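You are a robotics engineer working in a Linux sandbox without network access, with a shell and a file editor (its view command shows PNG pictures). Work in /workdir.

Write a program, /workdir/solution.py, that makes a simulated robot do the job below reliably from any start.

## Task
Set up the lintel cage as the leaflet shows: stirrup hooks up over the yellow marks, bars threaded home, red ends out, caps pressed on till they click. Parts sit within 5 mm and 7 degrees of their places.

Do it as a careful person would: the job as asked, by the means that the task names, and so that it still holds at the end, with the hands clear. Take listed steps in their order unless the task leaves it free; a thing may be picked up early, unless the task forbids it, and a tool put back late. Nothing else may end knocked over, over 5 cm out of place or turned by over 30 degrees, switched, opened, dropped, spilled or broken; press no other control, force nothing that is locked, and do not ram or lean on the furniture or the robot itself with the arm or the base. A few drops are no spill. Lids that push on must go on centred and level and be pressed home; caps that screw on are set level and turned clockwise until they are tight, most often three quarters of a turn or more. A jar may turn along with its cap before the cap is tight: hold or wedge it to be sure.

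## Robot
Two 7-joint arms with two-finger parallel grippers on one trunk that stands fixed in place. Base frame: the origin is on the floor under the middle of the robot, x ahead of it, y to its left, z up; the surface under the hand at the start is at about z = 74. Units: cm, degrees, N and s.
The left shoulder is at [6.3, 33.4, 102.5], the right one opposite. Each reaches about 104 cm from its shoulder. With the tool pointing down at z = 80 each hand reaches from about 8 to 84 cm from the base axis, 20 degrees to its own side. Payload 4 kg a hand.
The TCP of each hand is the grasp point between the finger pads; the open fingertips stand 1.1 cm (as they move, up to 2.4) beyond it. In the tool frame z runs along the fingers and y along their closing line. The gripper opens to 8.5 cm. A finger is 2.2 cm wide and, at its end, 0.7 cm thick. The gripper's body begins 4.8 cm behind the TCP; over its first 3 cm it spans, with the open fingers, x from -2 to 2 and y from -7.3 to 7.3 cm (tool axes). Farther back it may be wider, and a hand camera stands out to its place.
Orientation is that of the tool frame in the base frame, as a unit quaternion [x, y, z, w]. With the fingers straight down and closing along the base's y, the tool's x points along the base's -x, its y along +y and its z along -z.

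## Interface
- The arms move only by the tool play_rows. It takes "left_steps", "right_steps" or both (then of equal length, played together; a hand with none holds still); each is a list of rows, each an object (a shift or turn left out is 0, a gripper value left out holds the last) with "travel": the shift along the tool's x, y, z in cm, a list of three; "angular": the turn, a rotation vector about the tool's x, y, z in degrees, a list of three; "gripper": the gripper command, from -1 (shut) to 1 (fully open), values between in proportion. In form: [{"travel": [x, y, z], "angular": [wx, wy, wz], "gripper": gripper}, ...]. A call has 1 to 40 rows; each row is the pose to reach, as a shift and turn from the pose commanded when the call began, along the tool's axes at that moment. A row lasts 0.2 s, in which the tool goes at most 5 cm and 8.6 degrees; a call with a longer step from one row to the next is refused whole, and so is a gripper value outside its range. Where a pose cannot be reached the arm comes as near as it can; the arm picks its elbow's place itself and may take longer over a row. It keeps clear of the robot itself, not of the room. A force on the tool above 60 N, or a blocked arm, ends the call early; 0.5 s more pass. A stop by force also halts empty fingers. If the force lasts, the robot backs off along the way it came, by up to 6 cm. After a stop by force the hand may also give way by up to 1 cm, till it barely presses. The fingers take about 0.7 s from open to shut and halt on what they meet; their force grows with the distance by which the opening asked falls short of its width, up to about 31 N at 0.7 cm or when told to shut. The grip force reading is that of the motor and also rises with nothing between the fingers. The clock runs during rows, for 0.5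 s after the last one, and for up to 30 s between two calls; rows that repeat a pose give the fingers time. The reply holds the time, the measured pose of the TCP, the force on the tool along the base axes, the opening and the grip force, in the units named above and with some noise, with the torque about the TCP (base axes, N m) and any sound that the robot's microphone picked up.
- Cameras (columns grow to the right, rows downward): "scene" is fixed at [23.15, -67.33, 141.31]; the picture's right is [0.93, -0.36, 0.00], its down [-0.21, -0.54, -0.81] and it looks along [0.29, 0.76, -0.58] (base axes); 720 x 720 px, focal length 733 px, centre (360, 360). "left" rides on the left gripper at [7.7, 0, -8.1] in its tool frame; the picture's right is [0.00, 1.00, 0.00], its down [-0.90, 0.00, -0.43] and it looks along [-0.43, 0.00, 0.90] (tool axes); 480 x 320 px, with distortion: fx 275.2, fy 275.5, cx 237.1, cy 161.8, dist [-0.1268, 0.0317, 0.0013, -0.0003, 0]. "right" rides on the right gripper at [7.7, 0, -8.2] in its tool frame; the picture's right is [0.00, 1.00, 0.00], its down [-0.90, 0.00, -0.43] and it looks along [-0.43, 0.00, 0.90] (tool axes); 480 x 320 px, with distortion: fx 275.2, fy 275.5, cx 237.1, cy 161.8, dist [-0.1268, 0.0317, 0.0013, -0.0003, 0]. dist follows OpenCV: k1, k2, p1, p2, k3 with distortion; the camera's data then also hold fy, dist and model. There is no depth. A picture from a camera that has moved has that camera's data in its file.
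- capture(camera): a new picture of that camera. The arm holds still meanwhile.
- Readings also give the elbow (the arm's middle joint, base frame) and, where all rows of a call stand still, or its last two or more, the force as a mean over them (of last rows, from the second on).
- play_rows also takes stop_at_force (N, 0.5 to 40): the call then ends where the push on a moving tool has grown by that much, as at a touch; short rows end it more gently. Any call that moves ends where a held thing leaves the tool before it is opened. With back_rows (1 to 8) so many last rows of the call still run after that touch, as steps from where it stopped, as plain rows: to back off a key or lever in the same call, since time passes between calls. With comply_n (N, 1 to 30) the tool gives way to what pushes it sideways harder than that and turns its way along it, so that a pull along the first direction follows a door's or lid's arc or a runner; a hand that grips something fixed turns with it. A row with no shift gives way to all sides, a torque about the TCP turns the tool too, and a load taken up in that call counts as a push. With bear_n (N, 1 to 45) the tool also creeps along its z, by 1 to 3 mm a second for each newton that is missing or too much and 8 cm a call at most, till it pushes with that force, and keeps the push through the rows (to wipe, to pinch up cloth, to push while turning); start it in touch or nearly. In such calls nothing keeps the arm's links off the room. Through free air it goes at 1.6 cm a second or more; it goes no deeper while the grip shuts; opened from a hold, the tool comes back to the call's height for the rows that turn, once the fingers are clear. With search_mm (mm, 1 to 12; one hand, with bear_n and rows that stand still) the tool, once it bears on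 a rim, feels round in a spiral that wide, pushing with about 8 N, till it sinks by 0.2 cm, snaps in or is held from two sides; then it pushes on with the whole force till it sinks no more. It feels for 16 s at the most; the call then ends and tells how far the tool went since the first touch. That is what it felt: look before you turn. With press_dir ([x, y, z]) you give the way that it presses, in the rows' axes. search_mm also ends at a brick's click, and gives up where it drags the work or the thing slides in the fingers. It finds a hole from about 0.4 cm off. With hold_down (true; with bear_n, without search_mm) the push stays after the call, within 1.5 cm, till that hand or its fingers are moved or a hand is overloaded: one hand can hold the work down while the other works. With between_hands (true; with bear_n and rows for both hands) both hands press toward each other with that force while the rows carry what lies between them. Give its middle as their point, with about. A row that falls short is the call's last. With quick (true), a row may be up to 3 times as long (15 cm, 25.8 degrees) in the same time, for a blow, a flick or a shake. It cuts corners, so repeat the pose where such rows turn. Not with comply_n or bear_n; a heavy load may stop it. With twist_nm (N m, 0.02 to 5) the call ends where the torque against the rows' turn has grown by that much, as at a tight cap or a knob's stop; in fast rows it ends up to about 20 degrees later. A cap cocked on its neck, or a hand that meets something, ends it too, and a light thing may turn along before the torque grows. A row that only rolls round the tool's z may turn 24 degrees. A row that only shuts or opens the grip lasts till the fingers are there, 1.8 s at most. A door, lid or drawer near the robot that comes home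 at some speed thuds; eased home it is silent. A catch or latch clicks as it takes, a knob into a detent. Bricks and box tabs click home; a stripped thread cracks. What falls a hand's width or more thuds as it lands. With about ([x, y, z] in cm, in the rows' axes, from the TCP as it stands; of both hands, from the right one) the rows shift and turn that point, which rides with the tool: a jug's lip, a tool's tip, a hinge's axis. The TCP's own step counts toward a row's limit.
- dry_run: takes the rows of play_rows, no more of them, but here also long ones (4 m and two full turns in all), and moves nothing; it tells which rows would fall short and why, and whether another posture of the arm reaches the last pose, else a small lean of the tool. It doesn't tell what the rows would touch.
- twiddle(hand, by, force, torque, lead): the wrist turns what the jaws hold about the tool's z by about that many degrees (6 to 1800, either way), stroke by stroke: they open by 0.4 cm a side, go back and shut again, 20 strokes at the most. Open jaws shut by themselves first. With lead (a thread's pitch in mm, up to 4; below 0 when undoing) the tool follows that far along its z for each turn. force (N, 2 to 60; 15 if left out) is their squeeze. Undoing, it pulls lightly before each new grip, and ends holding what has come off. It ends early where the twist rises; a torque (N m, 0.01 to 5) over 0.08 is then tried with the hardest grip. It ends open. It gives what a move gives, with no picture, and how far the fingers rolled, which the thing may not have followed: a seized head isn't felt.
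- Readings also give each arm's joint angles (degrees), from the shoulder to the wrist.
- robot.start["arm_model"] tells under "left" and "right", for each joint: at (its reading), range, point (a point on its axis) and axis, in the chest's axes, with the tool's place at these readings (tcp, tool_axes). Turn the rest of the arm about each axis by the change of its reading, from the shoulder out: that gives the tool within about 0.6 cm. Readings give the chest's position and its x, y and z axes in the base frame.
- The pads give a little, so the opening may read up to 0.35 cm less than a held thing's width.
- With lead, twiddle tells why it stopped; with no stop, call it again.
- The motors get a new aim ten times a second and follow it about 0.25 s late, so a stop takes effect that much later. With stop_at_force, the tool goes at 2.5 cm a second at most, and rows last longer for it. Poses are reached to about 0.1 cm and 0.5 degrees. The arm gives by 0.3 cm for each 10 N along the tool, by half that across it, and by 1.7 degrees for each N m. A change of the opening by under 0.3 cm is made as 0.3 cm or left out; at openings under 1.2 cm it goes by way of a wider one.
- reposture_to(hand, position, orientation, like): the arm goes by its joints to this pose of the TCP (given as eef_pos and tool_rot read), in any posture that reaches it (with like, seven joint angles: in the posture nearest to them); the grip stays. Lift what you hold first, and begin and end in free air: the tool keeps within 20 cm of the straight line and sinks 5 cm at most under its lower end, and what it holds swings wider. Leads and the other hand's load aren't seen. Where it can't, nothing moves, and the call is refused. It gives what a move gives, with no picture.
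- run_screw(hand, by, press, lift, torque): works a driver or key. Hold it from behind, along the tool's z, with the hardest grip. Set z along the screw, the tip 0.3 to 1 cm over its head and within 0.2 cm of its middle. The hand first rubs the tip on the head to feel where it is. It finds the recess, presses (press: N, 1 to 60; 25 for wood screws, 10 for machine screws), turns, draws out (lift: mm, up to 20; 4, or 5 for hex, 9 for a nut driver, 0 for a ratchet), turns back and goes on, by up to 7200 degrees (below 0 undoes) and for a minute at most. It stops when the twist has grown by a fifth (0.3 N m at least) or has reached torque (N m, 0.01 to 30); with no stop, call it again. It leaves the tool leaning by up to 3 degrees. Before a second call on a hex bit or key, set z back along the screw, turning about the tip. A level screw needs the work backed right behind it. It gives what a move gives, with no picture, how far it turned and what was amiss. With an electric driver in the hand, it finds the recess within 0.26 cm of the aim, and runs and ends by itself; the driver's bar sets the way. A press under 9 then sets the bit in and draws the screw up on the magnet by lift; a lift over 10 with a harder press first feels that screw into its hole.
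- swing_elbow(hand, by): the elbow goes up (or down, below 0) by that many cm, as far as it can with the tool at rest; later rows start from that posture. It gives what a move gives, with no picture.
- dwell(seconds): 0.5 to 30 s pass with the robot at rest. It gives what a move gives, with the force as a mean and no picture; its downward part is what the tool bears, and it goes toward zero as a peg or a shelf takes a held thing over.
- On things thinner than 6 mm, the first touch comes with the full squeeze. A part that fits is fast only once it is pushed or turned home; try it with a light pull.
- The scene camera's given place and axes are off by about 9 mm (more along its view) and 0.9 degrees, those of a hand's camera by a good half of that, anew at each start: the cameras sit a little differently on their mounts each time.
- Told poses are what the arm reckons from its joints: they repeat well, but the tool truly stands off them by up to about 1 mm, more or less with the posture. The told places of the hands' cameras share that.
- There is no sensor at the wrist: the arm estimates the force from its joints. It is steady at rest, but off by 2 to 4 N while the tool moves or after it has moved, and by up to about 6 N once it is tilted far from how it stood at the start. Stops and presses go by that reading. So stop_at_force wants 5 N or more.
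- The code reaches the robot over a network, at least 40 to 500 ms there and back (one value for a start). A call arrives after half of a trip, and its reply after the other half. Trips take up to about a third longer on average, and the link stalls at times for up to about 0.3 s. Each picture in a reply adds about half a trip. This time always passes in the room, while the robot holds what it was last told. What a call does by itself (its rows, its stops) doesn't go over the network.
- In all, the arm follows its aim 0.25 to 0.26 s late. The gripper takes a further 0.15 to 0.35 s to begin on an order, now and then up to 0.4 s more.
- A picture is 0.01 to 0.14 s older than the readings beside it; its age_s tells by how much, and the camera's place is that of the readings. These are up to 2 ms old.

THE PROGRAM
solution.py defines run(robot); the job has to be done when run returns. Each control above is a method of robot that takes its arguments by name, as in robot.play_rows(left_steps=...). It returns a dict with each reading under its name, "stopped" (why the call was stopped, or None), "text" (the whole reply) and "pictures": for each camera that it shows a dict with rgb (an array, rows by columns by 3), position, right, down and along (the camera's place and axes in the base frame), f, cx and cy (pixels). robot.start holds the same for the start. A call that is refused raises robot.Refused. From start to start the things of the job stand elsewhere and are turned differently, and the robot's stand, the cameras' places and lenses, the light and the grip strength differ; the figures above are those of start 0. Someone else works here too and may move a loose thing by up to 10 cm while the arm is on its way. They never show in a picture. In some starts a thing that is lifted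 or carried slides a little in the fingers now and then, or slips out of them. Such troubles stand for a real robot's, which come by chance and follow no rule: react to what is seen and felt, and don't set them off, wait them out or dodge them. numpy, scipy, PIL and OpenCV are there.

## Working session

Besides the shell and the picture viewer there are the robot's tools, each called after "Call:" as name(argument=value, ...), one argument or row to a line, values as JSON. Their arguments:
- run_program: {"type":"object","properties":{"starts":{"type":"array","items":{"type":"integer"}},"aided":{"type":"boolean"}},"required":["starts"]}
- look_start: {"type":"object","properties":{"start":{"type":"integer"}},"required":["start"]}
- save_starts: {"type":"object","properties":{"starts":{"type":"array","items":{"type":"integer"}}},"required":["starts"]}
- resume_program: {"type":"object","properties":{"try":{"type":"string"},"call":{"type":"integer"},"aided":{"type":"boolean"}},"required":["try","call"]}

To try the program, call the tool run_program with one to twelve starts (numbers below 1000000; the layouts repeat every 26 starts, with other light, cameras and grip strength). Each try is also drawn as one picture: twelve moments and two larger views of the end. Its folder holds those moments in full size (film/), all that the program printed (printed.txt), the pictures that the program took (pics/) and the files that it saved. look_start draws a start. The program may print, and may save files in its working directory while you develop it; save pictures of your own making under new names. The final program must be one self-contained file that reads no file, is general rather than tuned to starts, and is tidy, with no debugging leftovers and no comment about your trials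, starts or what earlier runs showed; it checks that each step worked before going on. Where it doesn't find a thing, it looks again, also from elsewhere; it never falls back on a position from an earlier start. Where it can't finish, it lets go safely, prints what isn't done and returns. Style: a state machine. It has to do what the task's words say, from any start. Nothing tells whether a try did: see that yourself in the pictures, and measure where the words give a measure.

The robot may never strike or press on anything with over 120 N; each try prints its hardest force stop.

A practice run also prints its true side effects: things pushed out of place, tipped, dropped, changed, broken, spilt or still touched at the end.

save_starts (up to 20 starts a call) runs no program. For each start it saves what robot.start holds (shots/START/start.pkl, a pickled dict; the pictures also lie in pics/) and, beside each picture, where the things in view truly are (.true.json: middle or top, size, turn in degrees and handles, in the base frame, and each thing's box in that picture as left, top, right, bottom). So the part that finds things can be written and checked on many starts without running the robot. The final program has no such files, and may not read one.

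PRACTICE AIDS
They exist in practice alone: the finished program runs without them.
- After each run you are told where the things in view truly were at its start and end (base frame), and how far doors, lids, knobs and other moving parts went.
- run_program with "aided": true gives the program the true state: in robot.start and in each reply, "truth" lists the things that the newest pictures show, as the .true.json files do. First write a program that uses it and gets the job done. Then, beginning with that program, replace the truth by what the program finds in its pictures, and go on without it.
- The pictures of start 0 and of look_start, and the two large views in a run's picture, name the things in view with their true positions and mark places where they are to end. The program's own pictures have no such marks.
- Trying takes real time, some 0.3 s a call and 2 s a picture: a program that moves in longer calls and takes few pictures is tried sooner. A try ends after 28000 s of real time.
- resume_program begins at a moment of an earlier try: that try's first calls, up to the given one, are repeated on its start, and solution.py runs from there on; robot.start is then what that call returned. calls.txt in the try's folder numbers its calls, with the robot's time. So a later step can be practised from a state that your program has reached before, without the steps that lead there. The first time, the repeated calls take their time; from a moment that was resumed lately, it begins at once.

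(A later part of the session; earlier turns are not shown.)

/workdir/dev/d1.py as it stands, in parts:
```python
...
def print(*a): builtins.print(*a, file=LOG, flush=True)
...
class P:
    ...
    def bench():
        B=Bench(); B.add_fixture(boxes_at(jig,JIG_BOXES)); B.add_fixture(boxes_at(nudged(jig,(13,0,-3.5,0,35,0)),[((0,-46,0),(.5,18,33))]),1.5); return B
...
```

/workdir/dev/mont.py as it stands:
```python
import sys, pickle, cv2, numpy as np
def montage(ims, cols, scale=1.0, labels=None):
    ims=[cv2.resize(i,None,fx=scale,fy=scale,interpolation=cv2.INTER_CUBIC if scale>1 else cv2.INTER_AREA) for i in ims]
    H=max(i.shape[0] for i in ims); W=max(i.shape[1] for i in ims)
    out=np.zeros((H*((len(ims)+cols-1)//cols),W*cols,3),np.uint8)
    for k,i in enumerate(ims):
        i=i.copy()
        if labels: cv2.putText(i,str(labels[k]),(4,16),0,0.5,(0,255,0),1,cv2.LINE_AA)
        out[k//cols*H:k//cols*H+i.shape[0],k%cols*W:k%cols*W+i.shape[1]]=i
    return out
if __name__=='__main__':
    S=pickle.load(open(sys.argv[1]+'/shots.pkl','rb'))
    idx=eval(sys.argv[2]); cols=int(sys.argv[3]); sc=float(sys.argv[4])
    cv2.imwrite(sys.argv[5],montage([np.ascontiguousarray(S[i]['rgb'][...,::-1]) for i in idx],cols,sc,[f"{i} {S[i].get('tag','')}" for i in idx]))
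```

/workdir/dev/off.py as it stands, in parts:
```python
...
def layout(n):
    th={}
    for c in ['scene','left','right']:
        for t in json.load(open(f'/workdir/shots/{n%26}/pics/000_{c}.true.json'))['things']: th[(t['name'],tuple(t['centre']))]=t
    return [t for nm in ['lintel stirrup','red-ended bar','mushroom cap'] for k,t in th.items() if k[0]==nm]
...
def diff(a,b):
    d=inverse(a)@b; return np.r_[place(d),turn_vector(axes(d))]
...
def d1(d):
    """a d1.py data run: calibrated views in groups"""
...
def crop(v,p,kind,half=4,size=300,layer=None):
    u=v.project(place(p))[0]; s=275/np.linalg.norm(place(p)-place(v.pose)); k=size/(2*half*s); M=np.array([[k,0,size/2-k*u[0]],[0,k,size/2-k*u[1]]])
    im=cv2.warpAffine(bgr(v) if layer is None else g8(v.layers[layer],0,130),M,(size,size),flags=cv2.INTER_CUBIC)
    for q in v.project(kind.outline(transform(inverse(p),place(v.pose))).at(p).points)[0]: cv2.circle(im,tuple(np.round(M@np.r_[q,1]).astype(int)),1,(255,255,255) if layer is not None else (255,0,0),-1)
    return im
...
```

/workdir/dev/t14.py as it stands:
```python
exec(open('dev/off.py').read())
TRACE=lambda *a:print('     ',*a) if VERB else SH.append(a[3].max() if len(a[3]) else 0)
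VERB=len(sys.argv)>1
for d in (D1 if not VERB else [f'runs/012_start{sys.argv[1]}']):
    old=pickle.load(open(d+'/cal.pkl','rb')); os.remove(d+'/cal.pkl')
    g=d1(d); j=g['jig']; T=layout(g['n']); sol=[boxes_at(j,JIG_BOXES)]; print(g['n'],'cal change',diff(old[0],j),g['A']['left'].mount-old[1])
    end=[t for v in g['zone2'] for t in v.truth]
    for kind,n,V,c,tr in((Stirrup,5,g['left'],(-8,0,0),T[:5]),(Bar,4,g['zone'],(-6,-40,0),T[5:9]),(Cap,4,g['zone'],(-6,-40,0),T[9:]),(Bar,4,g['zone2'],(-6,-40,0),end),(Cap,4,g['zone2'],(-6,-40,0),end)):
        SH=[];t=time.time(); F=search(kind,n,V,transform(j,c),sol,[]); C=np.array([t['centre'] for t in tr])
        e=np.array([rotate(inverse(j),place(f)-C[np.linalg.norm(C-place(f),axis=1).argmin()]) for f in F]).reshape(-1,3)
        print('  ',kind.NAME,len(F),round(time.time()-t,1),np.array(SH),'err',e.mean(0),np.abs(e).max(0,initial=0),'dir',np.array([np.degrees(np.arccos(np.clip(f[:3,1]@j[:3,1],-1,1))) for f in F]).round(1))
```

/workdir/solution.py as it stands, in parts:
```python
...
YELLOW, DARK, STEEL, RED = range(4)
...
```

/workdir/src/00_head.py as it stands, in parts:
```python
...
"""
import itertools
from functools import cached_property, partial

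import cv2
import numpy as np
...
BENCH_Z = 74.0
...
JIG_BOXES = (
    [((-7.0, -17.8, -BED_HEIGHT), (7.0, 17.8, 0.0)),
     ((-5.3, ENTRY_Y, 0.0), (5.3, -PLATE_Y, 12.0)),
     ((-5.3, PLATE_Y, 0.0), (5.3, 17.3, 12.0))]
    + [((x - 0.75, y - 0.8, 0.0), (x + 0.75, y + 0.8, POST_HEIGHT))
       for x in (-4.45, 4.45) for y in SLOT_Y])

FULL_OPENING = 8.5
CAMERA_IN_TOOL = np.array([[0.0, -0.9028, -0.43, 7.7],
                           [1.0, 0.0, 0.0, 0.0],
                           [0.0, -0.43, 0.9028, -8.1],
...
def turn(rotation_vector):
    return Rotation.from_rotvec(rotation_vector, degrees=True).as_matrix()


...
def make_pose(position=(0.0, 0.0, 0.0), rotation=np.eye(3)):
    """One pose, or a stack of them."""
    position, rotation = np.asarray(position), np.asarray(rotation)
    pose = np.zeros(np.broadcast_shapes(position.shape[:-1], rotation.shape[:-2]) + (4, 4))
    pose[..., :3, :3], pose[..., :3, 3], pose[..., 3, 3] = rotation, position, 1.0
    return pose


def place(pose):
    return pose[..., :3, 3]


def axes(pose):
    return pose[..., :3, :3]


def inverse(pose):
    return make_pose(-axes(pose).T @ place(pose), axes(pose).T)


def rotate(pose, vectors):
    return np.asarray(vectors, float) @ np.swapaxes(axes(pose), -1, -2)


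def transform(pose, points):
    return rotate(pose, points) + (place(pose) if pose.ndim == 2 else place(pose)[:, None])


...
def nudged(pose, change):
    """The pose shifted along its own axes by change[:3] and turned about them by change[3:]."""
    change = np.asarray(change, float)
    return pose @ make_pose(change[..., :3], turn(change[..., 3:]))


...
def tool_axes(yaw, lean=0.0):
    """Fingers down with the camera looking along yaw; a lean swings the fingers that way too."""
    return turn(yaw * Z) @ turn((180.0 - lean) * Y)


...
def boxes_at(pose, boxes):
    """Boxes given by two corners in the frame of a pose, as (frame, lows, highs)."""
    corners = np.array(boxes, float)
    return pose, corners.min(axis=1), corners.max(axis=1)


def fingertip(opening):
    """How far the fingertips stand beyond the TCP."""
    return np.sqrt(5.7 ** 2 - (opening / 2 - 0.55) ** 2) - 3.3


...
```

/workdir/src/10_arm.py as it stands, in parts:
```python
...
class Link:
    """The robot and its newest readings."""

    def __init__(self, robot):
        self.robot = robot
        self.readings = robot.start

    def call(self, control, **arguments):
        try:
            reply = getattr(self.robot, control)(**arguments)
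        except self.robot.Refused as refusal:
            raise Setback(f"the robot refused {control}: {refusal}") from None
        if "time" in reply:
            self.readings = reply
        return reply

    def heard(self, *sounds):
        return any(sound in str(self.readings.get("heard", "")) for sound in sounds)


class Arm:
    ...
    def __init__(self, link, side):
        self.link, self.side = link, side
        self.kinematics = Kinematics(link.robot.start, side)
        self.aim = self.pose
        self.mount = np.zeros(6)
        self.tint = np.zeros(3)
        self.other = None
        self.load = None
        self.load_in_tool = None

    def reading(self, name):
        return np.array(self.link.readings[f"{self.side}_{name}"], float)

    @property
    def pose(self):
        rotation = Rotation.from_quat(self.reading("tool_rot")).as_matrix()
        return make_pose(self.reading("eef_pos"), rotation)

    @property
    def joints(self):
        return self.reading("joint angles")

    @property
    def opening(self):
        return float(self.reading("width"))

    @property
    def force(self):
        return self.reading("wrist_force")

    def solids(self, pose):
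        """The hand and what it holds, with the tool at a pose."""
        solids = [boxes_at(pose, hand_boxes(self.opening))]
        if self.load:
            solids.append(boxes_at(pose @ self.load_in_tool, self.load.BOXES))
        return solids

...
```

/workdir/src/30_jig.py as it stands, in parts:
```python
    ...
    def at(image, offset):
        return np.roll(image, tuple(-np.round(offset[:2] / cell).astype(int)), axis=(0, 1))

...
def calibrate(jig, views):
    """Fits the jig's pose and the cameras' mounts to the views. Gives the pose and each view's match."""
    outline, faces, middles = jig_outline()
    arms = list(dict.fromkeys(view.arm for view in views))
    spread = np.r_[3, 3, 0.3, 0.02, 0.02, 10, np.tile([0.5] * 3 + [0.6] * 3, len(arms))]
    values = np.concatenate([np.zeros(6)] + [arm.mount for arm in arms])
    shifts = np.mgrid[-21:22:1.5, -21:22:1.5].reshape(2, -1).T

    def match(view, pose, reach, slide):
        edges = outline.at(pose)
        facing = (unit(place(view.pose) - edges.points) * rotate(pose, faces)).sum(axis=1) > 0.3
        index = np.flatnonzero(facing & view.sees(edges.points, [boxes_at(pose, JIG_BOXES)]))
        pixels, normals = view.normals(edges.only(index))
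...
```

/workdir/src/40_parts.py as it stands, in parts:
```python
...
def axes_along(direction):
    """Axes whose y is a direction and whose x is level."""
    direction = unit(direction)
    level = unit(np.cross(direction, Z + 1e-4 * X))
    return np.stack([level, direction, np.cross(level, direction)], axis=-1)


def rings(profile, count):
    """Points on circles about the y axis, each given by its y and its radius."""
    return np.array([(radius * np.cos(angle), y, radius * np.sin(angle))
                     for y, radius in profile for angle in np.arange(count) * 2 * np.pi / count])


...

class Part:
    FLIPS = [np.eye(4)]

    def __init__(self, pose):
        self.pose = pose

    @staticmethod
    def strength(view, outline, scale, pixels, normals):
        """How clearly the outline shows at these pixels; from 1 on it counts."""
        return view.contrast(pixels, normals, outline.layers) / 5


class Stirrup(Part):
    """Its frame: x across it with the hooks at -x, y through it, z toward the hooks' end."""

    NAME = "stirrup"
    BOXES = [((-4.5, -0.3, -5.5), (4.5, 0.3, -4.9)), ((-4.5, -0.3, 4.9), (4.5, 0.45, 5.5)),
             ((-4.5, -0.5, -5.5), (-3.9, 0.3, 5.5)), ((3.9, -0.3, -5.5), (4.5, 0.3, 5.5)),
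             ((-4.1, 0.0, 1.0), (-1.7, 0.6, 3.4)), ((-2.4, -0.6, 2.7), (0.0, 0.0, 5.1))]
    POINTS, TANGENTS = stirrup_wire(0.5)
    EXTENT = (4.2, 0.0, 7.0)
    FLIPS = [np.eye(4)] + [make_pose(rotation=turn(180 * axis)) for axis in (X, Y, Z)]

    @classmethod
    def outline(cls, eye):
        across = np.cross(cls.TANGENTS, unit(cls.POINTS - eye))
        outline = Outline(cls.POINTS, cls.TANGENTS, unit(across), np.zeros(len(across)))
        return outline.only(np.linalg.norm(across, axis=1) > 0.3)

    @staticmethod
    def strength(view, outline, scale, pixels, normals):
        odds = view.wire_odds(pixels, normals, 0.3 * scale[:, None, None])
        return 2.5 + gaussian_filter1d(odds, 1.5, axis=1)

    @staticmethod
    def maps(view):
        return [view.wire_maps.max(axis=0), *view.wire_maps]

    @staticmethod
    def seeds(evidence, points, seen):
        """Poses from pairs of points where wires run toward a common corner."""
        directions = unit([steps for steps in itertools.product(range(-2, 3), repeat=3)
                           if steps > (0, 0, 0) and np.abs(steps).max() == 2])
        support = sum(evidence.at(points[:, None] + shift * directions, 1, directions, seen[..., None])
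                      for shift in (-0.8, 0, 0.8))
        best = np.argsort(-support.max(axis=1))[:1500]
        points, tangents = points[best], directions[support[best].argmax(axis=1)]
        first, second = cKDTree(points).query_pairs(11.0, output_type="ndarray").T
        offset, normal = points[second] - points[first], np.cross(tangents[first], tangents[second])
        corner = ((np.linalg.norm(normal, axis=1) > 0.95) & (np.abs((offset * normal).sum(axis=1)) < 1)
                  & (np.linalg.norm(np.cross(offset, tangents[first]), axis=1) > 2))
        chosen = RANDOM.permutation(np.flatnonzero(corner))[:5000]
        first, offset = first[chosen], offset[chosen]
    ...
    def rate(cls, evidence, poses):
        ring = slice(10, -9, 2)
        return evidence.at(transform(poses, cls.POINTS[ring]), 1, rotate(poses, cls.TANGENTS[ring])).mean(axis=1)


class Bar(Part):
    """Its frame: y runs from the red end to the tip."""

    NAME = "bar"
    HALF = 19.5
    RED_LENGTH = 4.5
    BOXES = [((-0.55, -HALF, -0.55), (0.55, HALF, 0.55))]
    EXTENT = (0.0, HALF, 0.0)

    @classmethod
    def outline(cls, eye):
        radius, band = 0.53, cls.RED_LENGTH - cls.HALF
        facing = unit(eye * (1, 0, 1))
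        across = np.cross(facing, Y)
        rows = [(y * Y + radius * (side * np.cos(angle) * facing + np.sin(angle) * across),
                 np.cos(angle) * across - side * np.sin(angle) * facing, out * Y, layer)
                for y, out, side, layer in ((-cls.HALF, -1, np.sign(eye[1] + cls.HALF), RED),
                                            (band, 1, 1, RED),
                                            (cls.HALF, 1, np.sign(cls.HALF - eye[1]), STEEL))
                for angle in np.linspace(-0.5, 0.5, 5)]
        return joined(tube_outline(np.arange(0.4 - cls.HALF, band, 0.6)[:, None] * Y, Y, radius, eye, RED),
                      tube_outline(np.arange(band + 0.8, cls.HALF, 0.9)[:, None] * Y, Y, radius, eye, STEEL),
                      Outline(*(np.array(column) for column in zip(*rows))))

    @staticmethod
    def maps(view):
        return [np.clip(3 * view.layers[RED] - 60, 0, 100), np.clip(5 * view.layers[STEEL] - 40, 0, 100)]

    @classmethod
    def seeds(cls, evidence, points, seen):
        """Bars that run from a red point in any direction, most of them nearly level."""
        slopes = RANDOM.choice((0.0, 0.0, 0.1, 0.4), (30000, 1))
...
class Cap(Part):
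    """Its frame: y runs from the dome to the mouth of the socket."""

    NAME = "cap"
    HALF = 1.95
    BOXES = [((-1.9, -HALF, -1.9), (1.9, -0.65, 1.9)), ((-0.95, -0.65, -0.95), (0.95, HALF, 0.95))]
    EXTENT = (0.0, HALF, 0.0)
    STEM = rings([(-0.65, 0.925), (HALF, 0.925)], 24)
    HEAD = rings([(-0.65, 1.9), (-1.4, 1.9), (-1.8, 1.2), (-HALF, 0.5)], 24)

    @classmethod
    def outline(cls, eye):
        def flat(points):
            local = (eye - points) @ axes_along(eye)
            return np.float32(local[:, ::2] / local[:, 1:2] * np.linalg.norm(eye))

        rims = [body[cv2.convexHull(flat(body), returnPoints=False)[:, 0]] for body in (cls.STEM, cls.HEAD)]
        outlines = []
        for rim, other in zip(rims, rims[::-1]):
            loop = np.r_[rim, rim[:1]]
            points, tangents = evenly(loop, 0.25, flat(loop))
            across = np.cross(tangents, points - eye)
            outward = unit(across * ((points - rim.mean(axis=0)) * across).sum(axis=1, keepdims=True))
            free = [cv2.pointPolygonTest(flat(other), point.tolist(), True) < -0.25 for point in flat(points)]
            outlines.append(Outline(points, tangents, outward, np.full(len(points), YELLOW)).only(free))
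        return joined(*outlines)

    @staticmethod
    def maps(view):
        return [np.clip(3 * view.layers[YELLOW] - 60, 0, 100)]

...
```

View /workdir/start0/pics/000_scene.png

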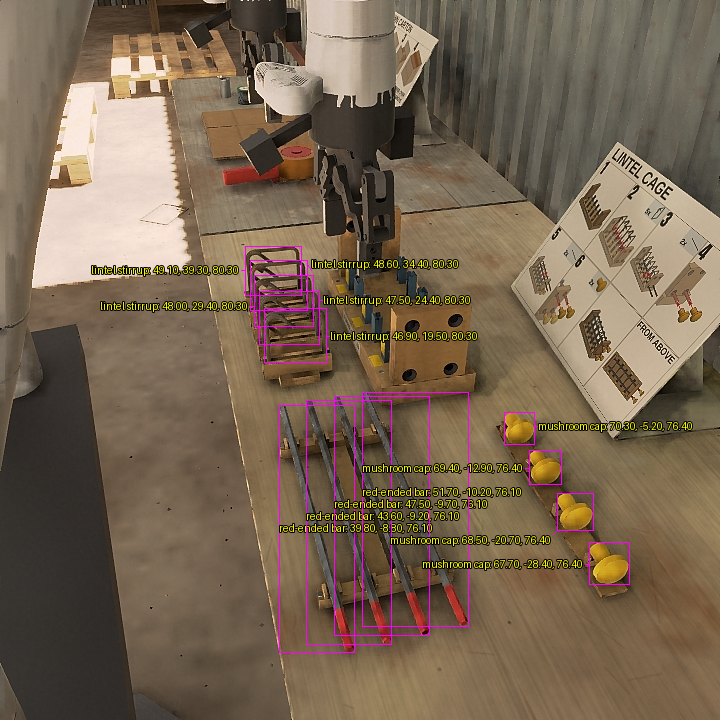

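```bash
cd /workdir && sed -i 's/spread = np.r_\[3, 3, 0.3, 0.02/spread = np.r_[3, 3, 0.03, 0.02/' src/30_jig.py && time python dev/t14.py
```

```text
11 cal change [ 0.   -0.   -0.01 -0.   -0.    0.01] [-0.   -0.    0.01  0.    0.01 -0.01]
   stirrup 5 7.8 [0.58 0.6  0.67 0.49 0.59 0.58] err [ 2.13 -0.43 -2.96] [10.35  1.34  8.97] dir [  3.8  89.9   1.2   2.2 177.3]
   bar 4 1.6 [0.85 0.87 0.82 0.76] err [ 0.03  0.05 -0.  ] [0.07 0.09 0.03] dir [0.1 0.1 0.2 0. ]
   cap 4 1.3 [0.84 0.76 0.76 0.73] err [-0.09  0.16  0.19] [0.16 0.21 0.33] dir [1.2 3.2 2.6 0.2]
   bar 4 1.6 [0.8  0.85 0.89 0.78] err [0.05 0.09 0.04] [0.08 0.1  0.09] dir [0.2 0.3 2.5 0.3]
   cap 4 1.4 [0.78 0.81 0.76 0.74] err [0.04 0.15 0.21] [0.38 0.22 0.27] dir [ 4.4  5.9 91.4  1.2]
13 cal change [-0.   -0.    0.01  0.01  0.   -0.01] [-0.    0.01 -0.01  0.01  0.    0.01]
   stirrup 0 3.9 [0.52] err [nan nan nan] [0. 0. 0.] dir []
   bar 4 1.8 [0.88 0.87 0.83 0.8 ] err [ 0.04  0.16 -0.15] [0.07 0.2  0.22] dir [0.1 0.1 0.1 0.1]
   cap 4 1.6 [0.74 0.66 0.64 0.58] err [-0.14  0.16 -0.02] [0.21 0.23 0.13] dir [1.5 5.5 2.8 3.6]
   bar 4 2.6 [0.59 0.8  0.78 0.1  0.77] err [ 0.07  0.11 -0.24] [0.16 0.12 0.28] dir [0.2 0.1 0.2 0.4]
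   cap 4 1.4 [0.78 0.75 0.62 0.56] err [-0.12  0.02  0.07] [0.27 0.18 0.22] dir [  4.5   3.5 165.1   1.1]
17 cal change [-0.01  0.01  0.05  0.   -0.   -0.03] [ 0.01  0.04 -0.05  0.03 -0.    0.03]
   stirrup 5 8.4 [0.75 0.65 0.63 0.57 0.34 0.73] err [ 0.09  0.   -0.19] [0.19 0.33 0.22] dir [2.2 1.3 6.5 1.7 4. ]
   bar 4 1.6 [0.74 0.73 0.71 0.63] err [-0.08  0.03 -0.47] [0.14 0.05 0.6 ] dir [0.3 0.3 0.1 0.4]
   cap 4 1.5 [0.61 0.74 0.66 0.59] err [ 0.05  0.24 -0.42] [0.16 0.48 0.65] dir [ 2.   2.2 15.4  1.9]
   bar 4 1.8 [0.72 0.71 0.7  0.7 ] err [-0.1   0.12 -0.41] [0.16 0.17 0.43] dir [0.2 0.5 0.3 0.3]
   cap 4 1.4 [0.7  0.63 0.66 0.62] err [-0.18  0.17  0.04] [0.31 0.26 0.1 ] dir [  2.5   3.7 163.5   2.5]
18 cal change [ 0.    0.   -0.01  0.   -0.    0.02] [-0.   -0.01  0.01 -0.01  0.01 -0.02]
   stirrup 3 7.0 [0.61 0.67 0.58 0.3  0.54] err [ 0.08 -0.1  -0.01] [0.1  0.22 0.05] dir [0.8 2.8 1.3]
   bar 4 1.7 [0.88 0.88 0.87 0.74] err [-0.04  0.06 -0.04] [0.07 0.07 0.1 ] dir [0.2 0.2 0.2 0.1]
   cap 4 1.7 [0.79 0.75 0.67 0.65] err [-0.16  0.13  0.1 ] [0.17 0.21 0.16] dir [ 1.8  1.6  2.9 10.1]
   bar 4 1.9 [0.88 0.84 0.92 0.71] err [-0.05  0.09  0.05] [0.1 0.1 0.1] dir [0.3 0.2 1.1 0.1]
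   cap 4 1.7 [0.77 0.75 0.69 0.65] err [-0.14  0.02  0.12] [0.27 0.14 0.19] dir [  3.4   3.  156.2   9.6]
21 cal change [-0.   -0.    0.01  0.    0.   -0.01] [-0.    0.01 -0.01  0.    0.    0.01]
   stirrup 5 7.7 [0.59 0.73 0.58 0.56 0.64 0.61] err [-0.29  0.08 -1.44] [1.01 0.3  7.97] dir [2.9 2.7 2.2 4.9 4.2]
   bar 4 1.7 [0.85 0.81 0.77 0.77] err [-0.12  0.03 -0.04] [0.14 0.07 0.12] dir [0.  0.2 0.  0.3]
   cap 4 1.7 [0.76 0.71 0.63 0.63] err [-0.27 -0.13  0.07] [0.29 0.25 0.17] dir [2.4 5.2 6.8 5.1]
   bar 4 2.0 [0.82 0.78 0.87 0.73] err [-0.11  0.   -0.07] [0.17 0.07 0.17] dir [0.1 0.2 0.2 0.3]
   cap 4 1.6 [0.75 0.72 0.71 0.69] err [-0.17 -0.14 -0.05] [0.28 0.39 0.21] dir [ 5.8  4.9 54.3  2.4]
24 cal change [-0.    0.    0.01 -0.    0.   -0.01] [ 0.    0.   -0.01  0.   -0.    0.01]
   stirrup 5 8.4 [0.63 0.75 0.62 0.37 0.65 0.63] err [-0.01  0.08 -0.04] [0.06 0.39 0.07] dir [1.  2.6 1.5 4.6 6.5]
   bar 4 1.9 [0.89 0.88 0.85 0.82] err [-0.05  0.03  0.1 ] [0.08 0.08 0.16] dir [0.2 0.2 0.1 0.1]
   cap 4 1.6 [0.78 0.72 0.64 0.62] err [-0.28 -0.05  0.09] [0.34 0.14 0.17] dir [4.6 3.7 0.6 7.7]
   bar 4 2.9 [0.9  0.91 0.89 0.15 0.89] err [-0.05  0.07  0.09] [0.07 0.09 0.19] dir [0.2 0.2 0.1 0.4]
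   cap 4 1.3 [0.78 0.76 0.79 0.81] err [-0.28  0.08  0.08] [0.32 0.15 0.1 ] dir [ 1.7  3.5  8.2 24.8]
5 cal change [-0.    0.   -0.   -0.   -0.    0.01] [-0.   -0.    0.   -0.    0.   -0.01]
   stirrup 4 7.5 [0.71 0.63 0.64 0.57 0.37 0.48] err [-0.05  0.    0.05] [0.09 0.2  0.09] dir [2.5 1.1 3.6 1.7]
   bar 4 1.7 [0.83 0.82 0.86 0.7 ] err [-0.19  0.16 -0.  ] [0.24 0.18 0.04] dir [0.1 0.1 0.1 0.2]
   cap 4 1.6 [0.81 0.78 0.74 0.72] err [-0.3   0.13  0.06] [0.37 0.25 0.11] dir [1.  4.8 2.3 1.6]
   bar 4 1.8 [0.87 0.87 0.9  0.76] err [-0.17  0.14  0.04] [0.18 0.21 0.09] dir [0.2 0.4 0.1 0.2]
   cap 4 1.6 [0.77 0.77 0.75 0.72] err [-0.21  0.17  0.05] [0.31 0.25 0.12] dir [ 4.3  3.5 19.   1.4]
7 cal change [-0.    0.   -0.01 -0.   -0.    0.03] [-0.01 -0.01  0.01 -0.01  0.01 -0.03]
   stirrup 5 7.2 [0.62 0.64 0.58 0.33 0.59 0.59] err [ 2.17 -0.1  -1.83] [10.4   0.55  8.83] dir [ 0.6  3.1  1.4  5.  90.1]
   bar 4 1.5 [0.83 0.84 0.83 0.74] err [-0.11  0.22 -0.01] [0.15 0.26 0.1 ] dir [0.2 0.1 0.2 0.2]
   cap 4 1.6 [0.79 0.76 0.69 0.66] err [-0.29  0.04  0.03] [0.4  0.11 0.2 ] dir [7.5 0.9 3.9 8.7]
   bar 4 1.6 [0.86 0.8  0.73 0.9 ] err [-0.13  0.2   0.  ] [0.18 0.27 0.1 ] dir [0.3 0.2 0.5 1.1]
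   cap 4 1.6 [0.75 0.76 0.75 0.72] err [-0.29  0.    0.2 ] [0.45 0.24 0.26] dir [  2.4   0.9   2.7 156.3]
9 cal change [ 0. -0.  0.  0. -0. -0.] [ 0.  0. -0.  0. -0.  0.]
   stirrup 5 6.9 [0.65 0.68 0.59 0.39 0.69 0.67] err [-0.02 -0.01 -0.05] [0.04 0.26 0.09] dir [2.9 0.7 1.9 4.5 2.3]
   bar 4 1.5 [0.81 0.82 0.77 0.73] err [-0.13  0.1  -0.07] [0.18 0.12 0.1 ] dir [0.4 0.2 0.1 0.4]
   cap 4 1.3 [0.75 0.77 0.72 0.68] err [-0.11  0.12 -0.07] [0.28 0.23 0.24] dir [ 5.1  5.8  8.  20.7]
   bar 4 1.8 [0.83 0.88 0.8  0.69] err [-0.12  0.07 -0.04] [0.19 0.09 0.06] dir [0.  0.2 0.1 0.4]
   cap 4 2.5 [0.82 0.7  0.69 0.26 0.66] err [-0.18  0.04  0.01] [0.32 0.19 0.2 ] dir [ 1.8 78.6  2.6  6.2]
2 cal change [ 0. -0.  0.  0.  0. -0.] [ 0. -0. -0. -0. -0.  0.]
   stirrup 5 7.6 [0.67 0.61 0.61 0.57 0.32 0.58] err [ 0.12  0.21 -0.11] [0.18 0.61 0.15] dir [2.6 0.6 4.5 1.7 7.1]
   bar 4 1.5 [0.8  0.91 0.92 0.89] err [-0.02  0.22 -0.15] [0.05 0.26 0.21] dir [0.3 0.1 0.  0.2]
   cap 4 1.3 [0.89 0.77 0.74 0.71] err [-0.28  0.04  0.04] [0.34 0.1  0.09] dir [2.  2.5 3.6 4.2]
   bar 4 1.4 [0.89 0.85 0.83 0.86] err [-0.02  0.18 -0.18] [0.06 0.23 0.23] dir [0.2 0.1 0.5 0.1]
   cap 0 0.7 [0.53] err [nan nan nan] [0. 0. 0.] dir []/workdir/dev/t14.py:11: RuntimeWarning: Mean of empty slice.
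  print('  ',kind.NAME,len(F),round(time.time()-t,1),np.array(SH),'err',e.mean(0),np.abs(e).max(0,initial=0),'dir',np.array([np.degrees(np.arccos(np.clip(f[:3,1]@j[:3,1],-1,1))) for f in F]).round(1))
numpy/_core/_methods.py:136: RuntimeWarning: invalid value encountered in divide
  ret = um.true_divide(

real	2m26.182s
user	2m36.281s
sys	0m2.969s
```

```bash
cd /workdir && cat > dev/t16.py <<'E'
exec(open('dev/off.py').read())
ims=[]
for d in ['runs/012_start24','runs/011_start2']:
    g=d1(d); j=g['jig']; T=layout(g['n']); sol=[boxes_at(j,JIG_BOXES)]
    p=make_pose(T[10]['centre'],axes(j)); print(T[10])
    q,s=fit(Cap,p,g['zone'],sol); print(diff(p,q),s)
    V=g['zone'][1:]+g['cap'][:1]
    ims+=[crop(v,q,Cap,3.2,260) for v in V]+[crop(v,q,Cap,3.2,260,YELLOW) for v in V]
im=np.vstack([np.hstack(ims[i:i+5]) for i in range(0,20,5)]); cv2.imwrite('v/c1.png',im)
E
python dev/t16.py
```

```text
{'name': 'mushroom cap', 'centre': [75.0, -17.6, 76.4], 'size': [3.8, 3.8, 3.9], 'yaw': 176.0, 'tilt': 90, 'foot_top_z': [74.5, 78.3], 'box': [211, 245, 232, 264]}
[-0.21  0.03  0.08  3.84  1.79 -1.68] 0.8007662835249042
{'name': 'mushroom cap', 'centre': [76.2, -10.1, 76.4], 'size': [3.8, 3.8, 3.9], 'yaw': 177.0, 'tilt': 90, 'foot_top_z': [74.5, 78.3], 'box': [226, 235, 245, 254]}
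[-0.28  0.1   0.04  1.91 -2.22 -0.79] 0.8599033816425121Traceback (most recent call last):
  File "/workdir/dev/t16.py", line 9, in <module>
    im=np.vstack([np.hstack(ims[i:i+5]) for i in range(0,20,5)]); cv2.imwrite('v/c1.png',im)
    return _nx.concatenate(arrs, 0, dtype=dtype, casting=casting)
           ~~~~~~~~~~~~~~~^^^^^^^^^^^^^^^^^^^^^^^^^^^^^^^^^^^^^^^
ValueError: all the input array dimensions except for the concatenation axis must match exactly, but along dimension 1, the array at index 0 has size 1300 and the array at index 3 has size 780
```

View /workdir/v/c1.png

```text
The path /workdir/v/c1.png does not exist. Please provide a valid path.
```

```bash
cd /workdir && sed -i "s/V=g\['zone'\]\[1:\]/V=g['zone'][-4:]/" dev/t16.py && python dev/t16.py
```

```text
{'name': 'mushroom cap', 'centre': [75.0, -17.6, 76.4], 'size': [3.8, 3.8, 3.9], 'yaw': 176.0, 'tilt': 90, 'foot_top_z': [74.5, 78.3], 'box': [211, 245, 232, 264]}
[-0.21  0.03  0.08  3.84  1.79 -1.68] 0.8007662835249042
{'name': 'mushroom cap', 'centre': [76.2, -10.1, 76.4], 'size': [3.8, 3.8, 3.9], 'yaw': 177.0, 'tilt': 90, 'foot_top_z': [74.5, 78.3], 'box': [226, 235, 245, 254]}
[-0.28  0.1   0.04  1.91 -2.22 -0.79] 0.8599033816425121
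```

View /workdir/v/c1.png

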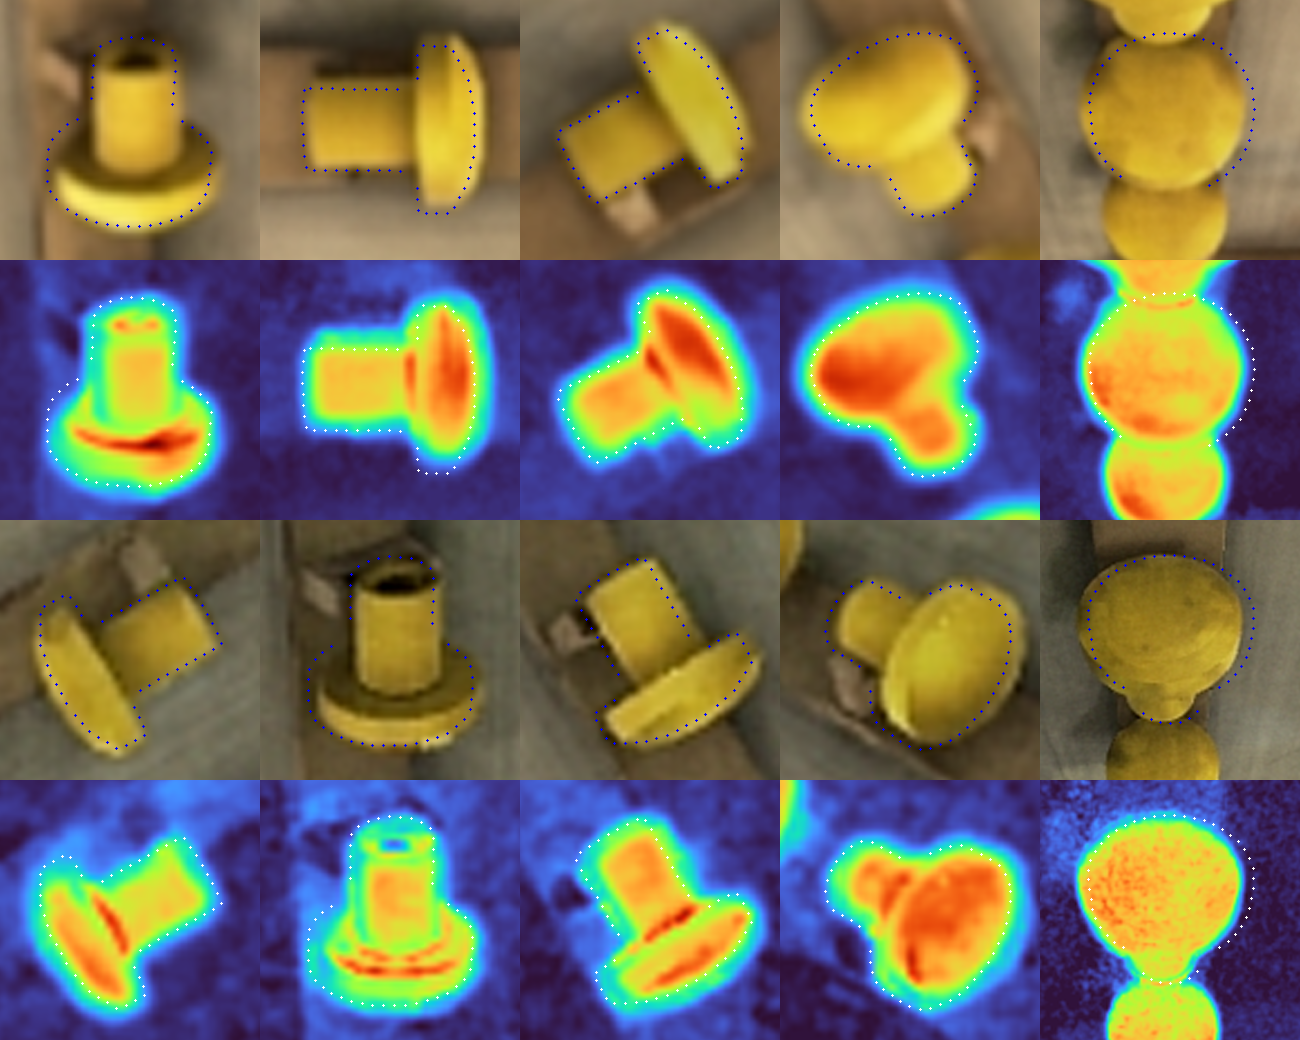

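```bash
cd /workdir && python - <<'E'
import re
def sub(f,a,b,c=1):
    s=open(f).read(); assert s.count(a)>=1,(f,a); open(f,'w').write(s.replace(a,b,c))
sub('src/00_head.py','import itertools\nfrom functools import cached_property, partial','import itertools\nfrom collections import namedtuple\nfrom contextlib import suppress\nfrom functools import cache, cached_property, partial')
sub('src/00_head.py','FULL_OPENING = 8.5\n','FULL_OPENING = 8.5\nPAD_HALF = 1.1\n')
# link: collect sounds
sub('src/10_arm.py','''    """The robot and its newest readings."""

    def __init__(self, robot):
        self.robot = robot
        self.readings = robot.start
''','''    """The robot, its newest readings and the number of clicks that it has heard."""

    def __init__(self, robot):
        self.robot = robot
        self.readings = robot.start
        self.clicks = 0
''')
sub('src/10_arm.py','''            self.readings = reply
        return reply

    def heard(self, *sounds):
        return any(sound in str(self.readings.get("heard", "")) for sound in sounds)
''','''            self.readings = reply
        self.clicks += any(sound in str(reply.get("heard")) for sound in ("snap", "click"))
        return reply
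''')
sub('src/10_arm.py','''        self.load_in_tool = None

''','''        self.load_in_tool = None
        self.load_width = 0.0

''')
sub('src/10_arm.py','''    def solids(self, pose):
        """The hand and''','''    @property
    def holding(self):
        return self.load is not None and self.opening > 0.6 * self.load_width

    @property
    def load_pose(self):
        return self.pose @ self.load_in_tool

    def tool_for(self, load_pose):
        """The tool's pose that puts the held part at a pose."""
        return load_pose @ inverse(self.load_in_tool)

    def solids(self, pose):
        """The hand and''')
# parts
sub('src/40_parts.py','''class Part:
    FLIPS = [np.eye(4)]

    def __init__(self, pose):
        self.pose = pose
''','''Grasp = namedtuple("Grasp", "cost tool width firm")


def pinch(rod, width, lean, bite=1.4, swap=1):
    """The tool's pose for pinching a rod that runs along the y axis of a frame, coming down its z.

    The fingers lean toward y, their pads reach past the rod's axis by the bite, and the
    camera looks along y, or against it if swap is -1.
    """
    sine, cosine = np.sin(np.radians(swap * lean)), np.cos(np.radians(lean))
    inset = min(PAD_HALF, bite / (2 * abs(sine) + 1e-6))
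    contact = (np.sign(sine) * (PAD_HALF - inset), 0.0,
               fingertip(width) - (bite - inset * abs(sine)) / cosine)
    rotation = tool_axes(90 * swap, swap * lean)
    return rod @ make_pose(-rotation @ contact, rotation)


def makeshift_grasps(rods, width, leans, bites):
    """Grasps that will do for moving a part to where it can be taken properly; rods are (cost, frame)."""
    return [Grasp(2 + cost + abs(lean) / 60 + (0.3 + abs(lean) / 150) / bite,
                  pinch(rod, width, lean, bite, swap), width, False)
            for (cost, rod), lean, bite, swap in itertools.product(rods, leans, bites, (1, -1))]


class Part:
    """A part that is round about its y axis, unless its class says otherwise.

    BOXES enclose it and HOLDER is what it is stored on, both in its own frame. FLIPS are the
    turns under which it looks much the same, SYMMETRIES those that change nothing, and LYING
    the ways in which it lies on the bare bench. Its pose is None while that is not known.
    """

    FLIPS = SYMMETRIES = [np.eye(4)]
    LYING = []

    def __init__(self):
        self.pose = None

    @staticmethod
    def plain(pose):
        """The simplest of the poses that put the part in the same place."""
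        return make_pose(place(pose), axes_along(pose[:3, 1]))

    @classmethod
    def stored(cls, poses):
        """Whether a part at a pose is as upright and as high as on its holder."""
        return (np.abs(poses[..., 2, 3] - BENCH_Z - cls.STORED_HEIGHT) < 0.6) & (np.abs(poses[..., 2, 2]) > 0.985)
''')
sub('src/40_parts.py','''    FLIPS = [np.eye(4)] + [make_pose(rotation=turn(180 * axis)) for axis in (X, Y, Z)]

''','''    FLIPS = [np.eye(4)] + [make_pose(rotation=turn(180 * axis)) for axis in (X, Y, Z)]
    STORED_HEIGHT = 6.25
    HOLDER = [((-5.1, 0.4 * side, -STORED_HEIGHT), (5.1, 1.1 * side, -3.05)) for side in (-1, 1)]
    LYING = [make_pose(0.6 * Z, turn(angle * X)) for angle in (90, -90)]

    @staticmethod
    def plain(pose):
        return pose

    @staticmethod
    @cache
    def grasps():
        top = make_pose((0.7, 0.05, 5.2), turn(87.6 * Z))
        sides = [top] + [make_pose(rotation=turn(angle * Y)) @ make_pose((shift, 0, half), turn(90 * Z))
                         for angle, half, shifts in ((90, 4.2, (-2.5, 0, 2.5)), (180, 5.2, (-1.5, 1.5)),
                                                     (270, 4.2, (-2.5, 0)))
                         for shift in shifts]
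        rods = [(abs(roll) / 120, nudged(side, (0, 0, 0, 0, roll, 0)))
                for side in sides for roll in range(-135, 136, 15)]
        return ([Grasp(abs(lean) / 40, pinch(top, 0.6, lean, 1.3, swap), 0.6, True)
                 for lean in (0, -10, 10, -20, 20) for swap in (1, -1)]
                + makeshift_grasps(rods, 0.6, (0, -25, 25, -45, 45), (1.2, 0.7, 0.45, 0.3, 0.15)))

''')
sub('src/40_parts.py','''        ring = slice(10, -9, 2)
        return evidence.at(transform(poses, cls.POINTS[ring]), 1, rotate(poses, cls.TANGENTS[ring])).mean(axis=1)
''','''        ring = slice(10, -9, 2)
        points = transform(poses, cls.POINTS[ring])
        in_rack = cls.stored(poses)[:, None] & (points[..., 2] < BENCH_Z + 3)
        return np.average(evidence.at(points, 1, rotate(poses, cls.TANGENTS[ring])), 1, 1 - 0.7 * in_rack)
''')
sub('src/40_parts.py','''    EXTENT = (0.0, HALF, 0.0)

    @classmethod
    def outline(cls, eye):
        radius, band''','''    EXTENT = (0.0, HALF, 0.0)
    STORED_HEIGHT = 2.1
    HOLDER = [((left, y - 0.85, -2.1), (right, y + 0.85, top)) for y in (-11.5, 11.5)
              for left, right, top in ((-2.6, 2.6, -0.6), (-1.2, -0.65, 0.5), (0.65, 1.2, 0.5))]
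    END_GRASPS = [Grasp(1.5 - bite, pinch(make_pose(-17.9 * Y), 1.0, 30, bite), 1.0, True)
                  for bite in (1.5, 1.1, 0.7, 0.45)]

    @staticmethod
    @cache
    def grasps():
        rods = [(abs(shift) / 3, make_pose(shift * Y)) for shift in range(-8, 9, 2)]
        return ([Grasp(0.0, pinch(make_pose(-4.2 * Y), 1.0, 30, 1.5), 1.0, True)]
                + makeshift_grasps(rods, 1.0, (0, -20, 20), (1.2, 0.8, 0.55, 0.4, 0.25, 0.1)))

    @classmethod
    def outline(cls, eye):
        radius, band''')
sub('src/40_parts.py','''    HEAD = rings([(-0.65, 1.9), (-1.4, 1.9), (-1.8, 1.2), (-HALF, 0.5)], 24)

''','''    HEAD = rings([(-0.65, 1.9), (-1.4, 1.9), (-1.8, 1.2), (-HALF, 0.5)], 24)
    SYMMETRIES = [make_pose(rotation=turn(angle * Y)) for angle in sorted(range(-160, 181, 20), key=abs)]
    STORED_HEIGHT = 2.4
    HOLDER = [((-2.0, -3.9, -STORED_HEIGHT), (2.0, 3.9, -1.9)), ((-1.4, 0.9, -1.9), (1.4, 1.9, -0.7))]
    LYING = [make_pose(1.95 * Z, turn(-10 * X))]

    @staticmethod
    @cache
    def grasps():
        rim, stem = make_pose(-1.05 * Y), make_pose(1.2 * Y)
        return ([Grasp(0.0, pinch(rim, 3.8, 30), 3.8, True)]
                + makeshift_grasps([(0, rim)], 3.8, range(-60, 91, 15), (1.4, 0.8))
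                + makeshift_grasps([(0.3, stem)], 1.85, range(-90, 1, 15), (1.2, 0.7)))

''')
E
grep -n "cosine" src/40_parts.py
```

```text
62:    sine, cosine = np.sin(np.radians(swap * lean)), np.cos(np.radians(lean))
65:               fingertip(width) - (bite - inset * abs(sine)) / cosine)
```

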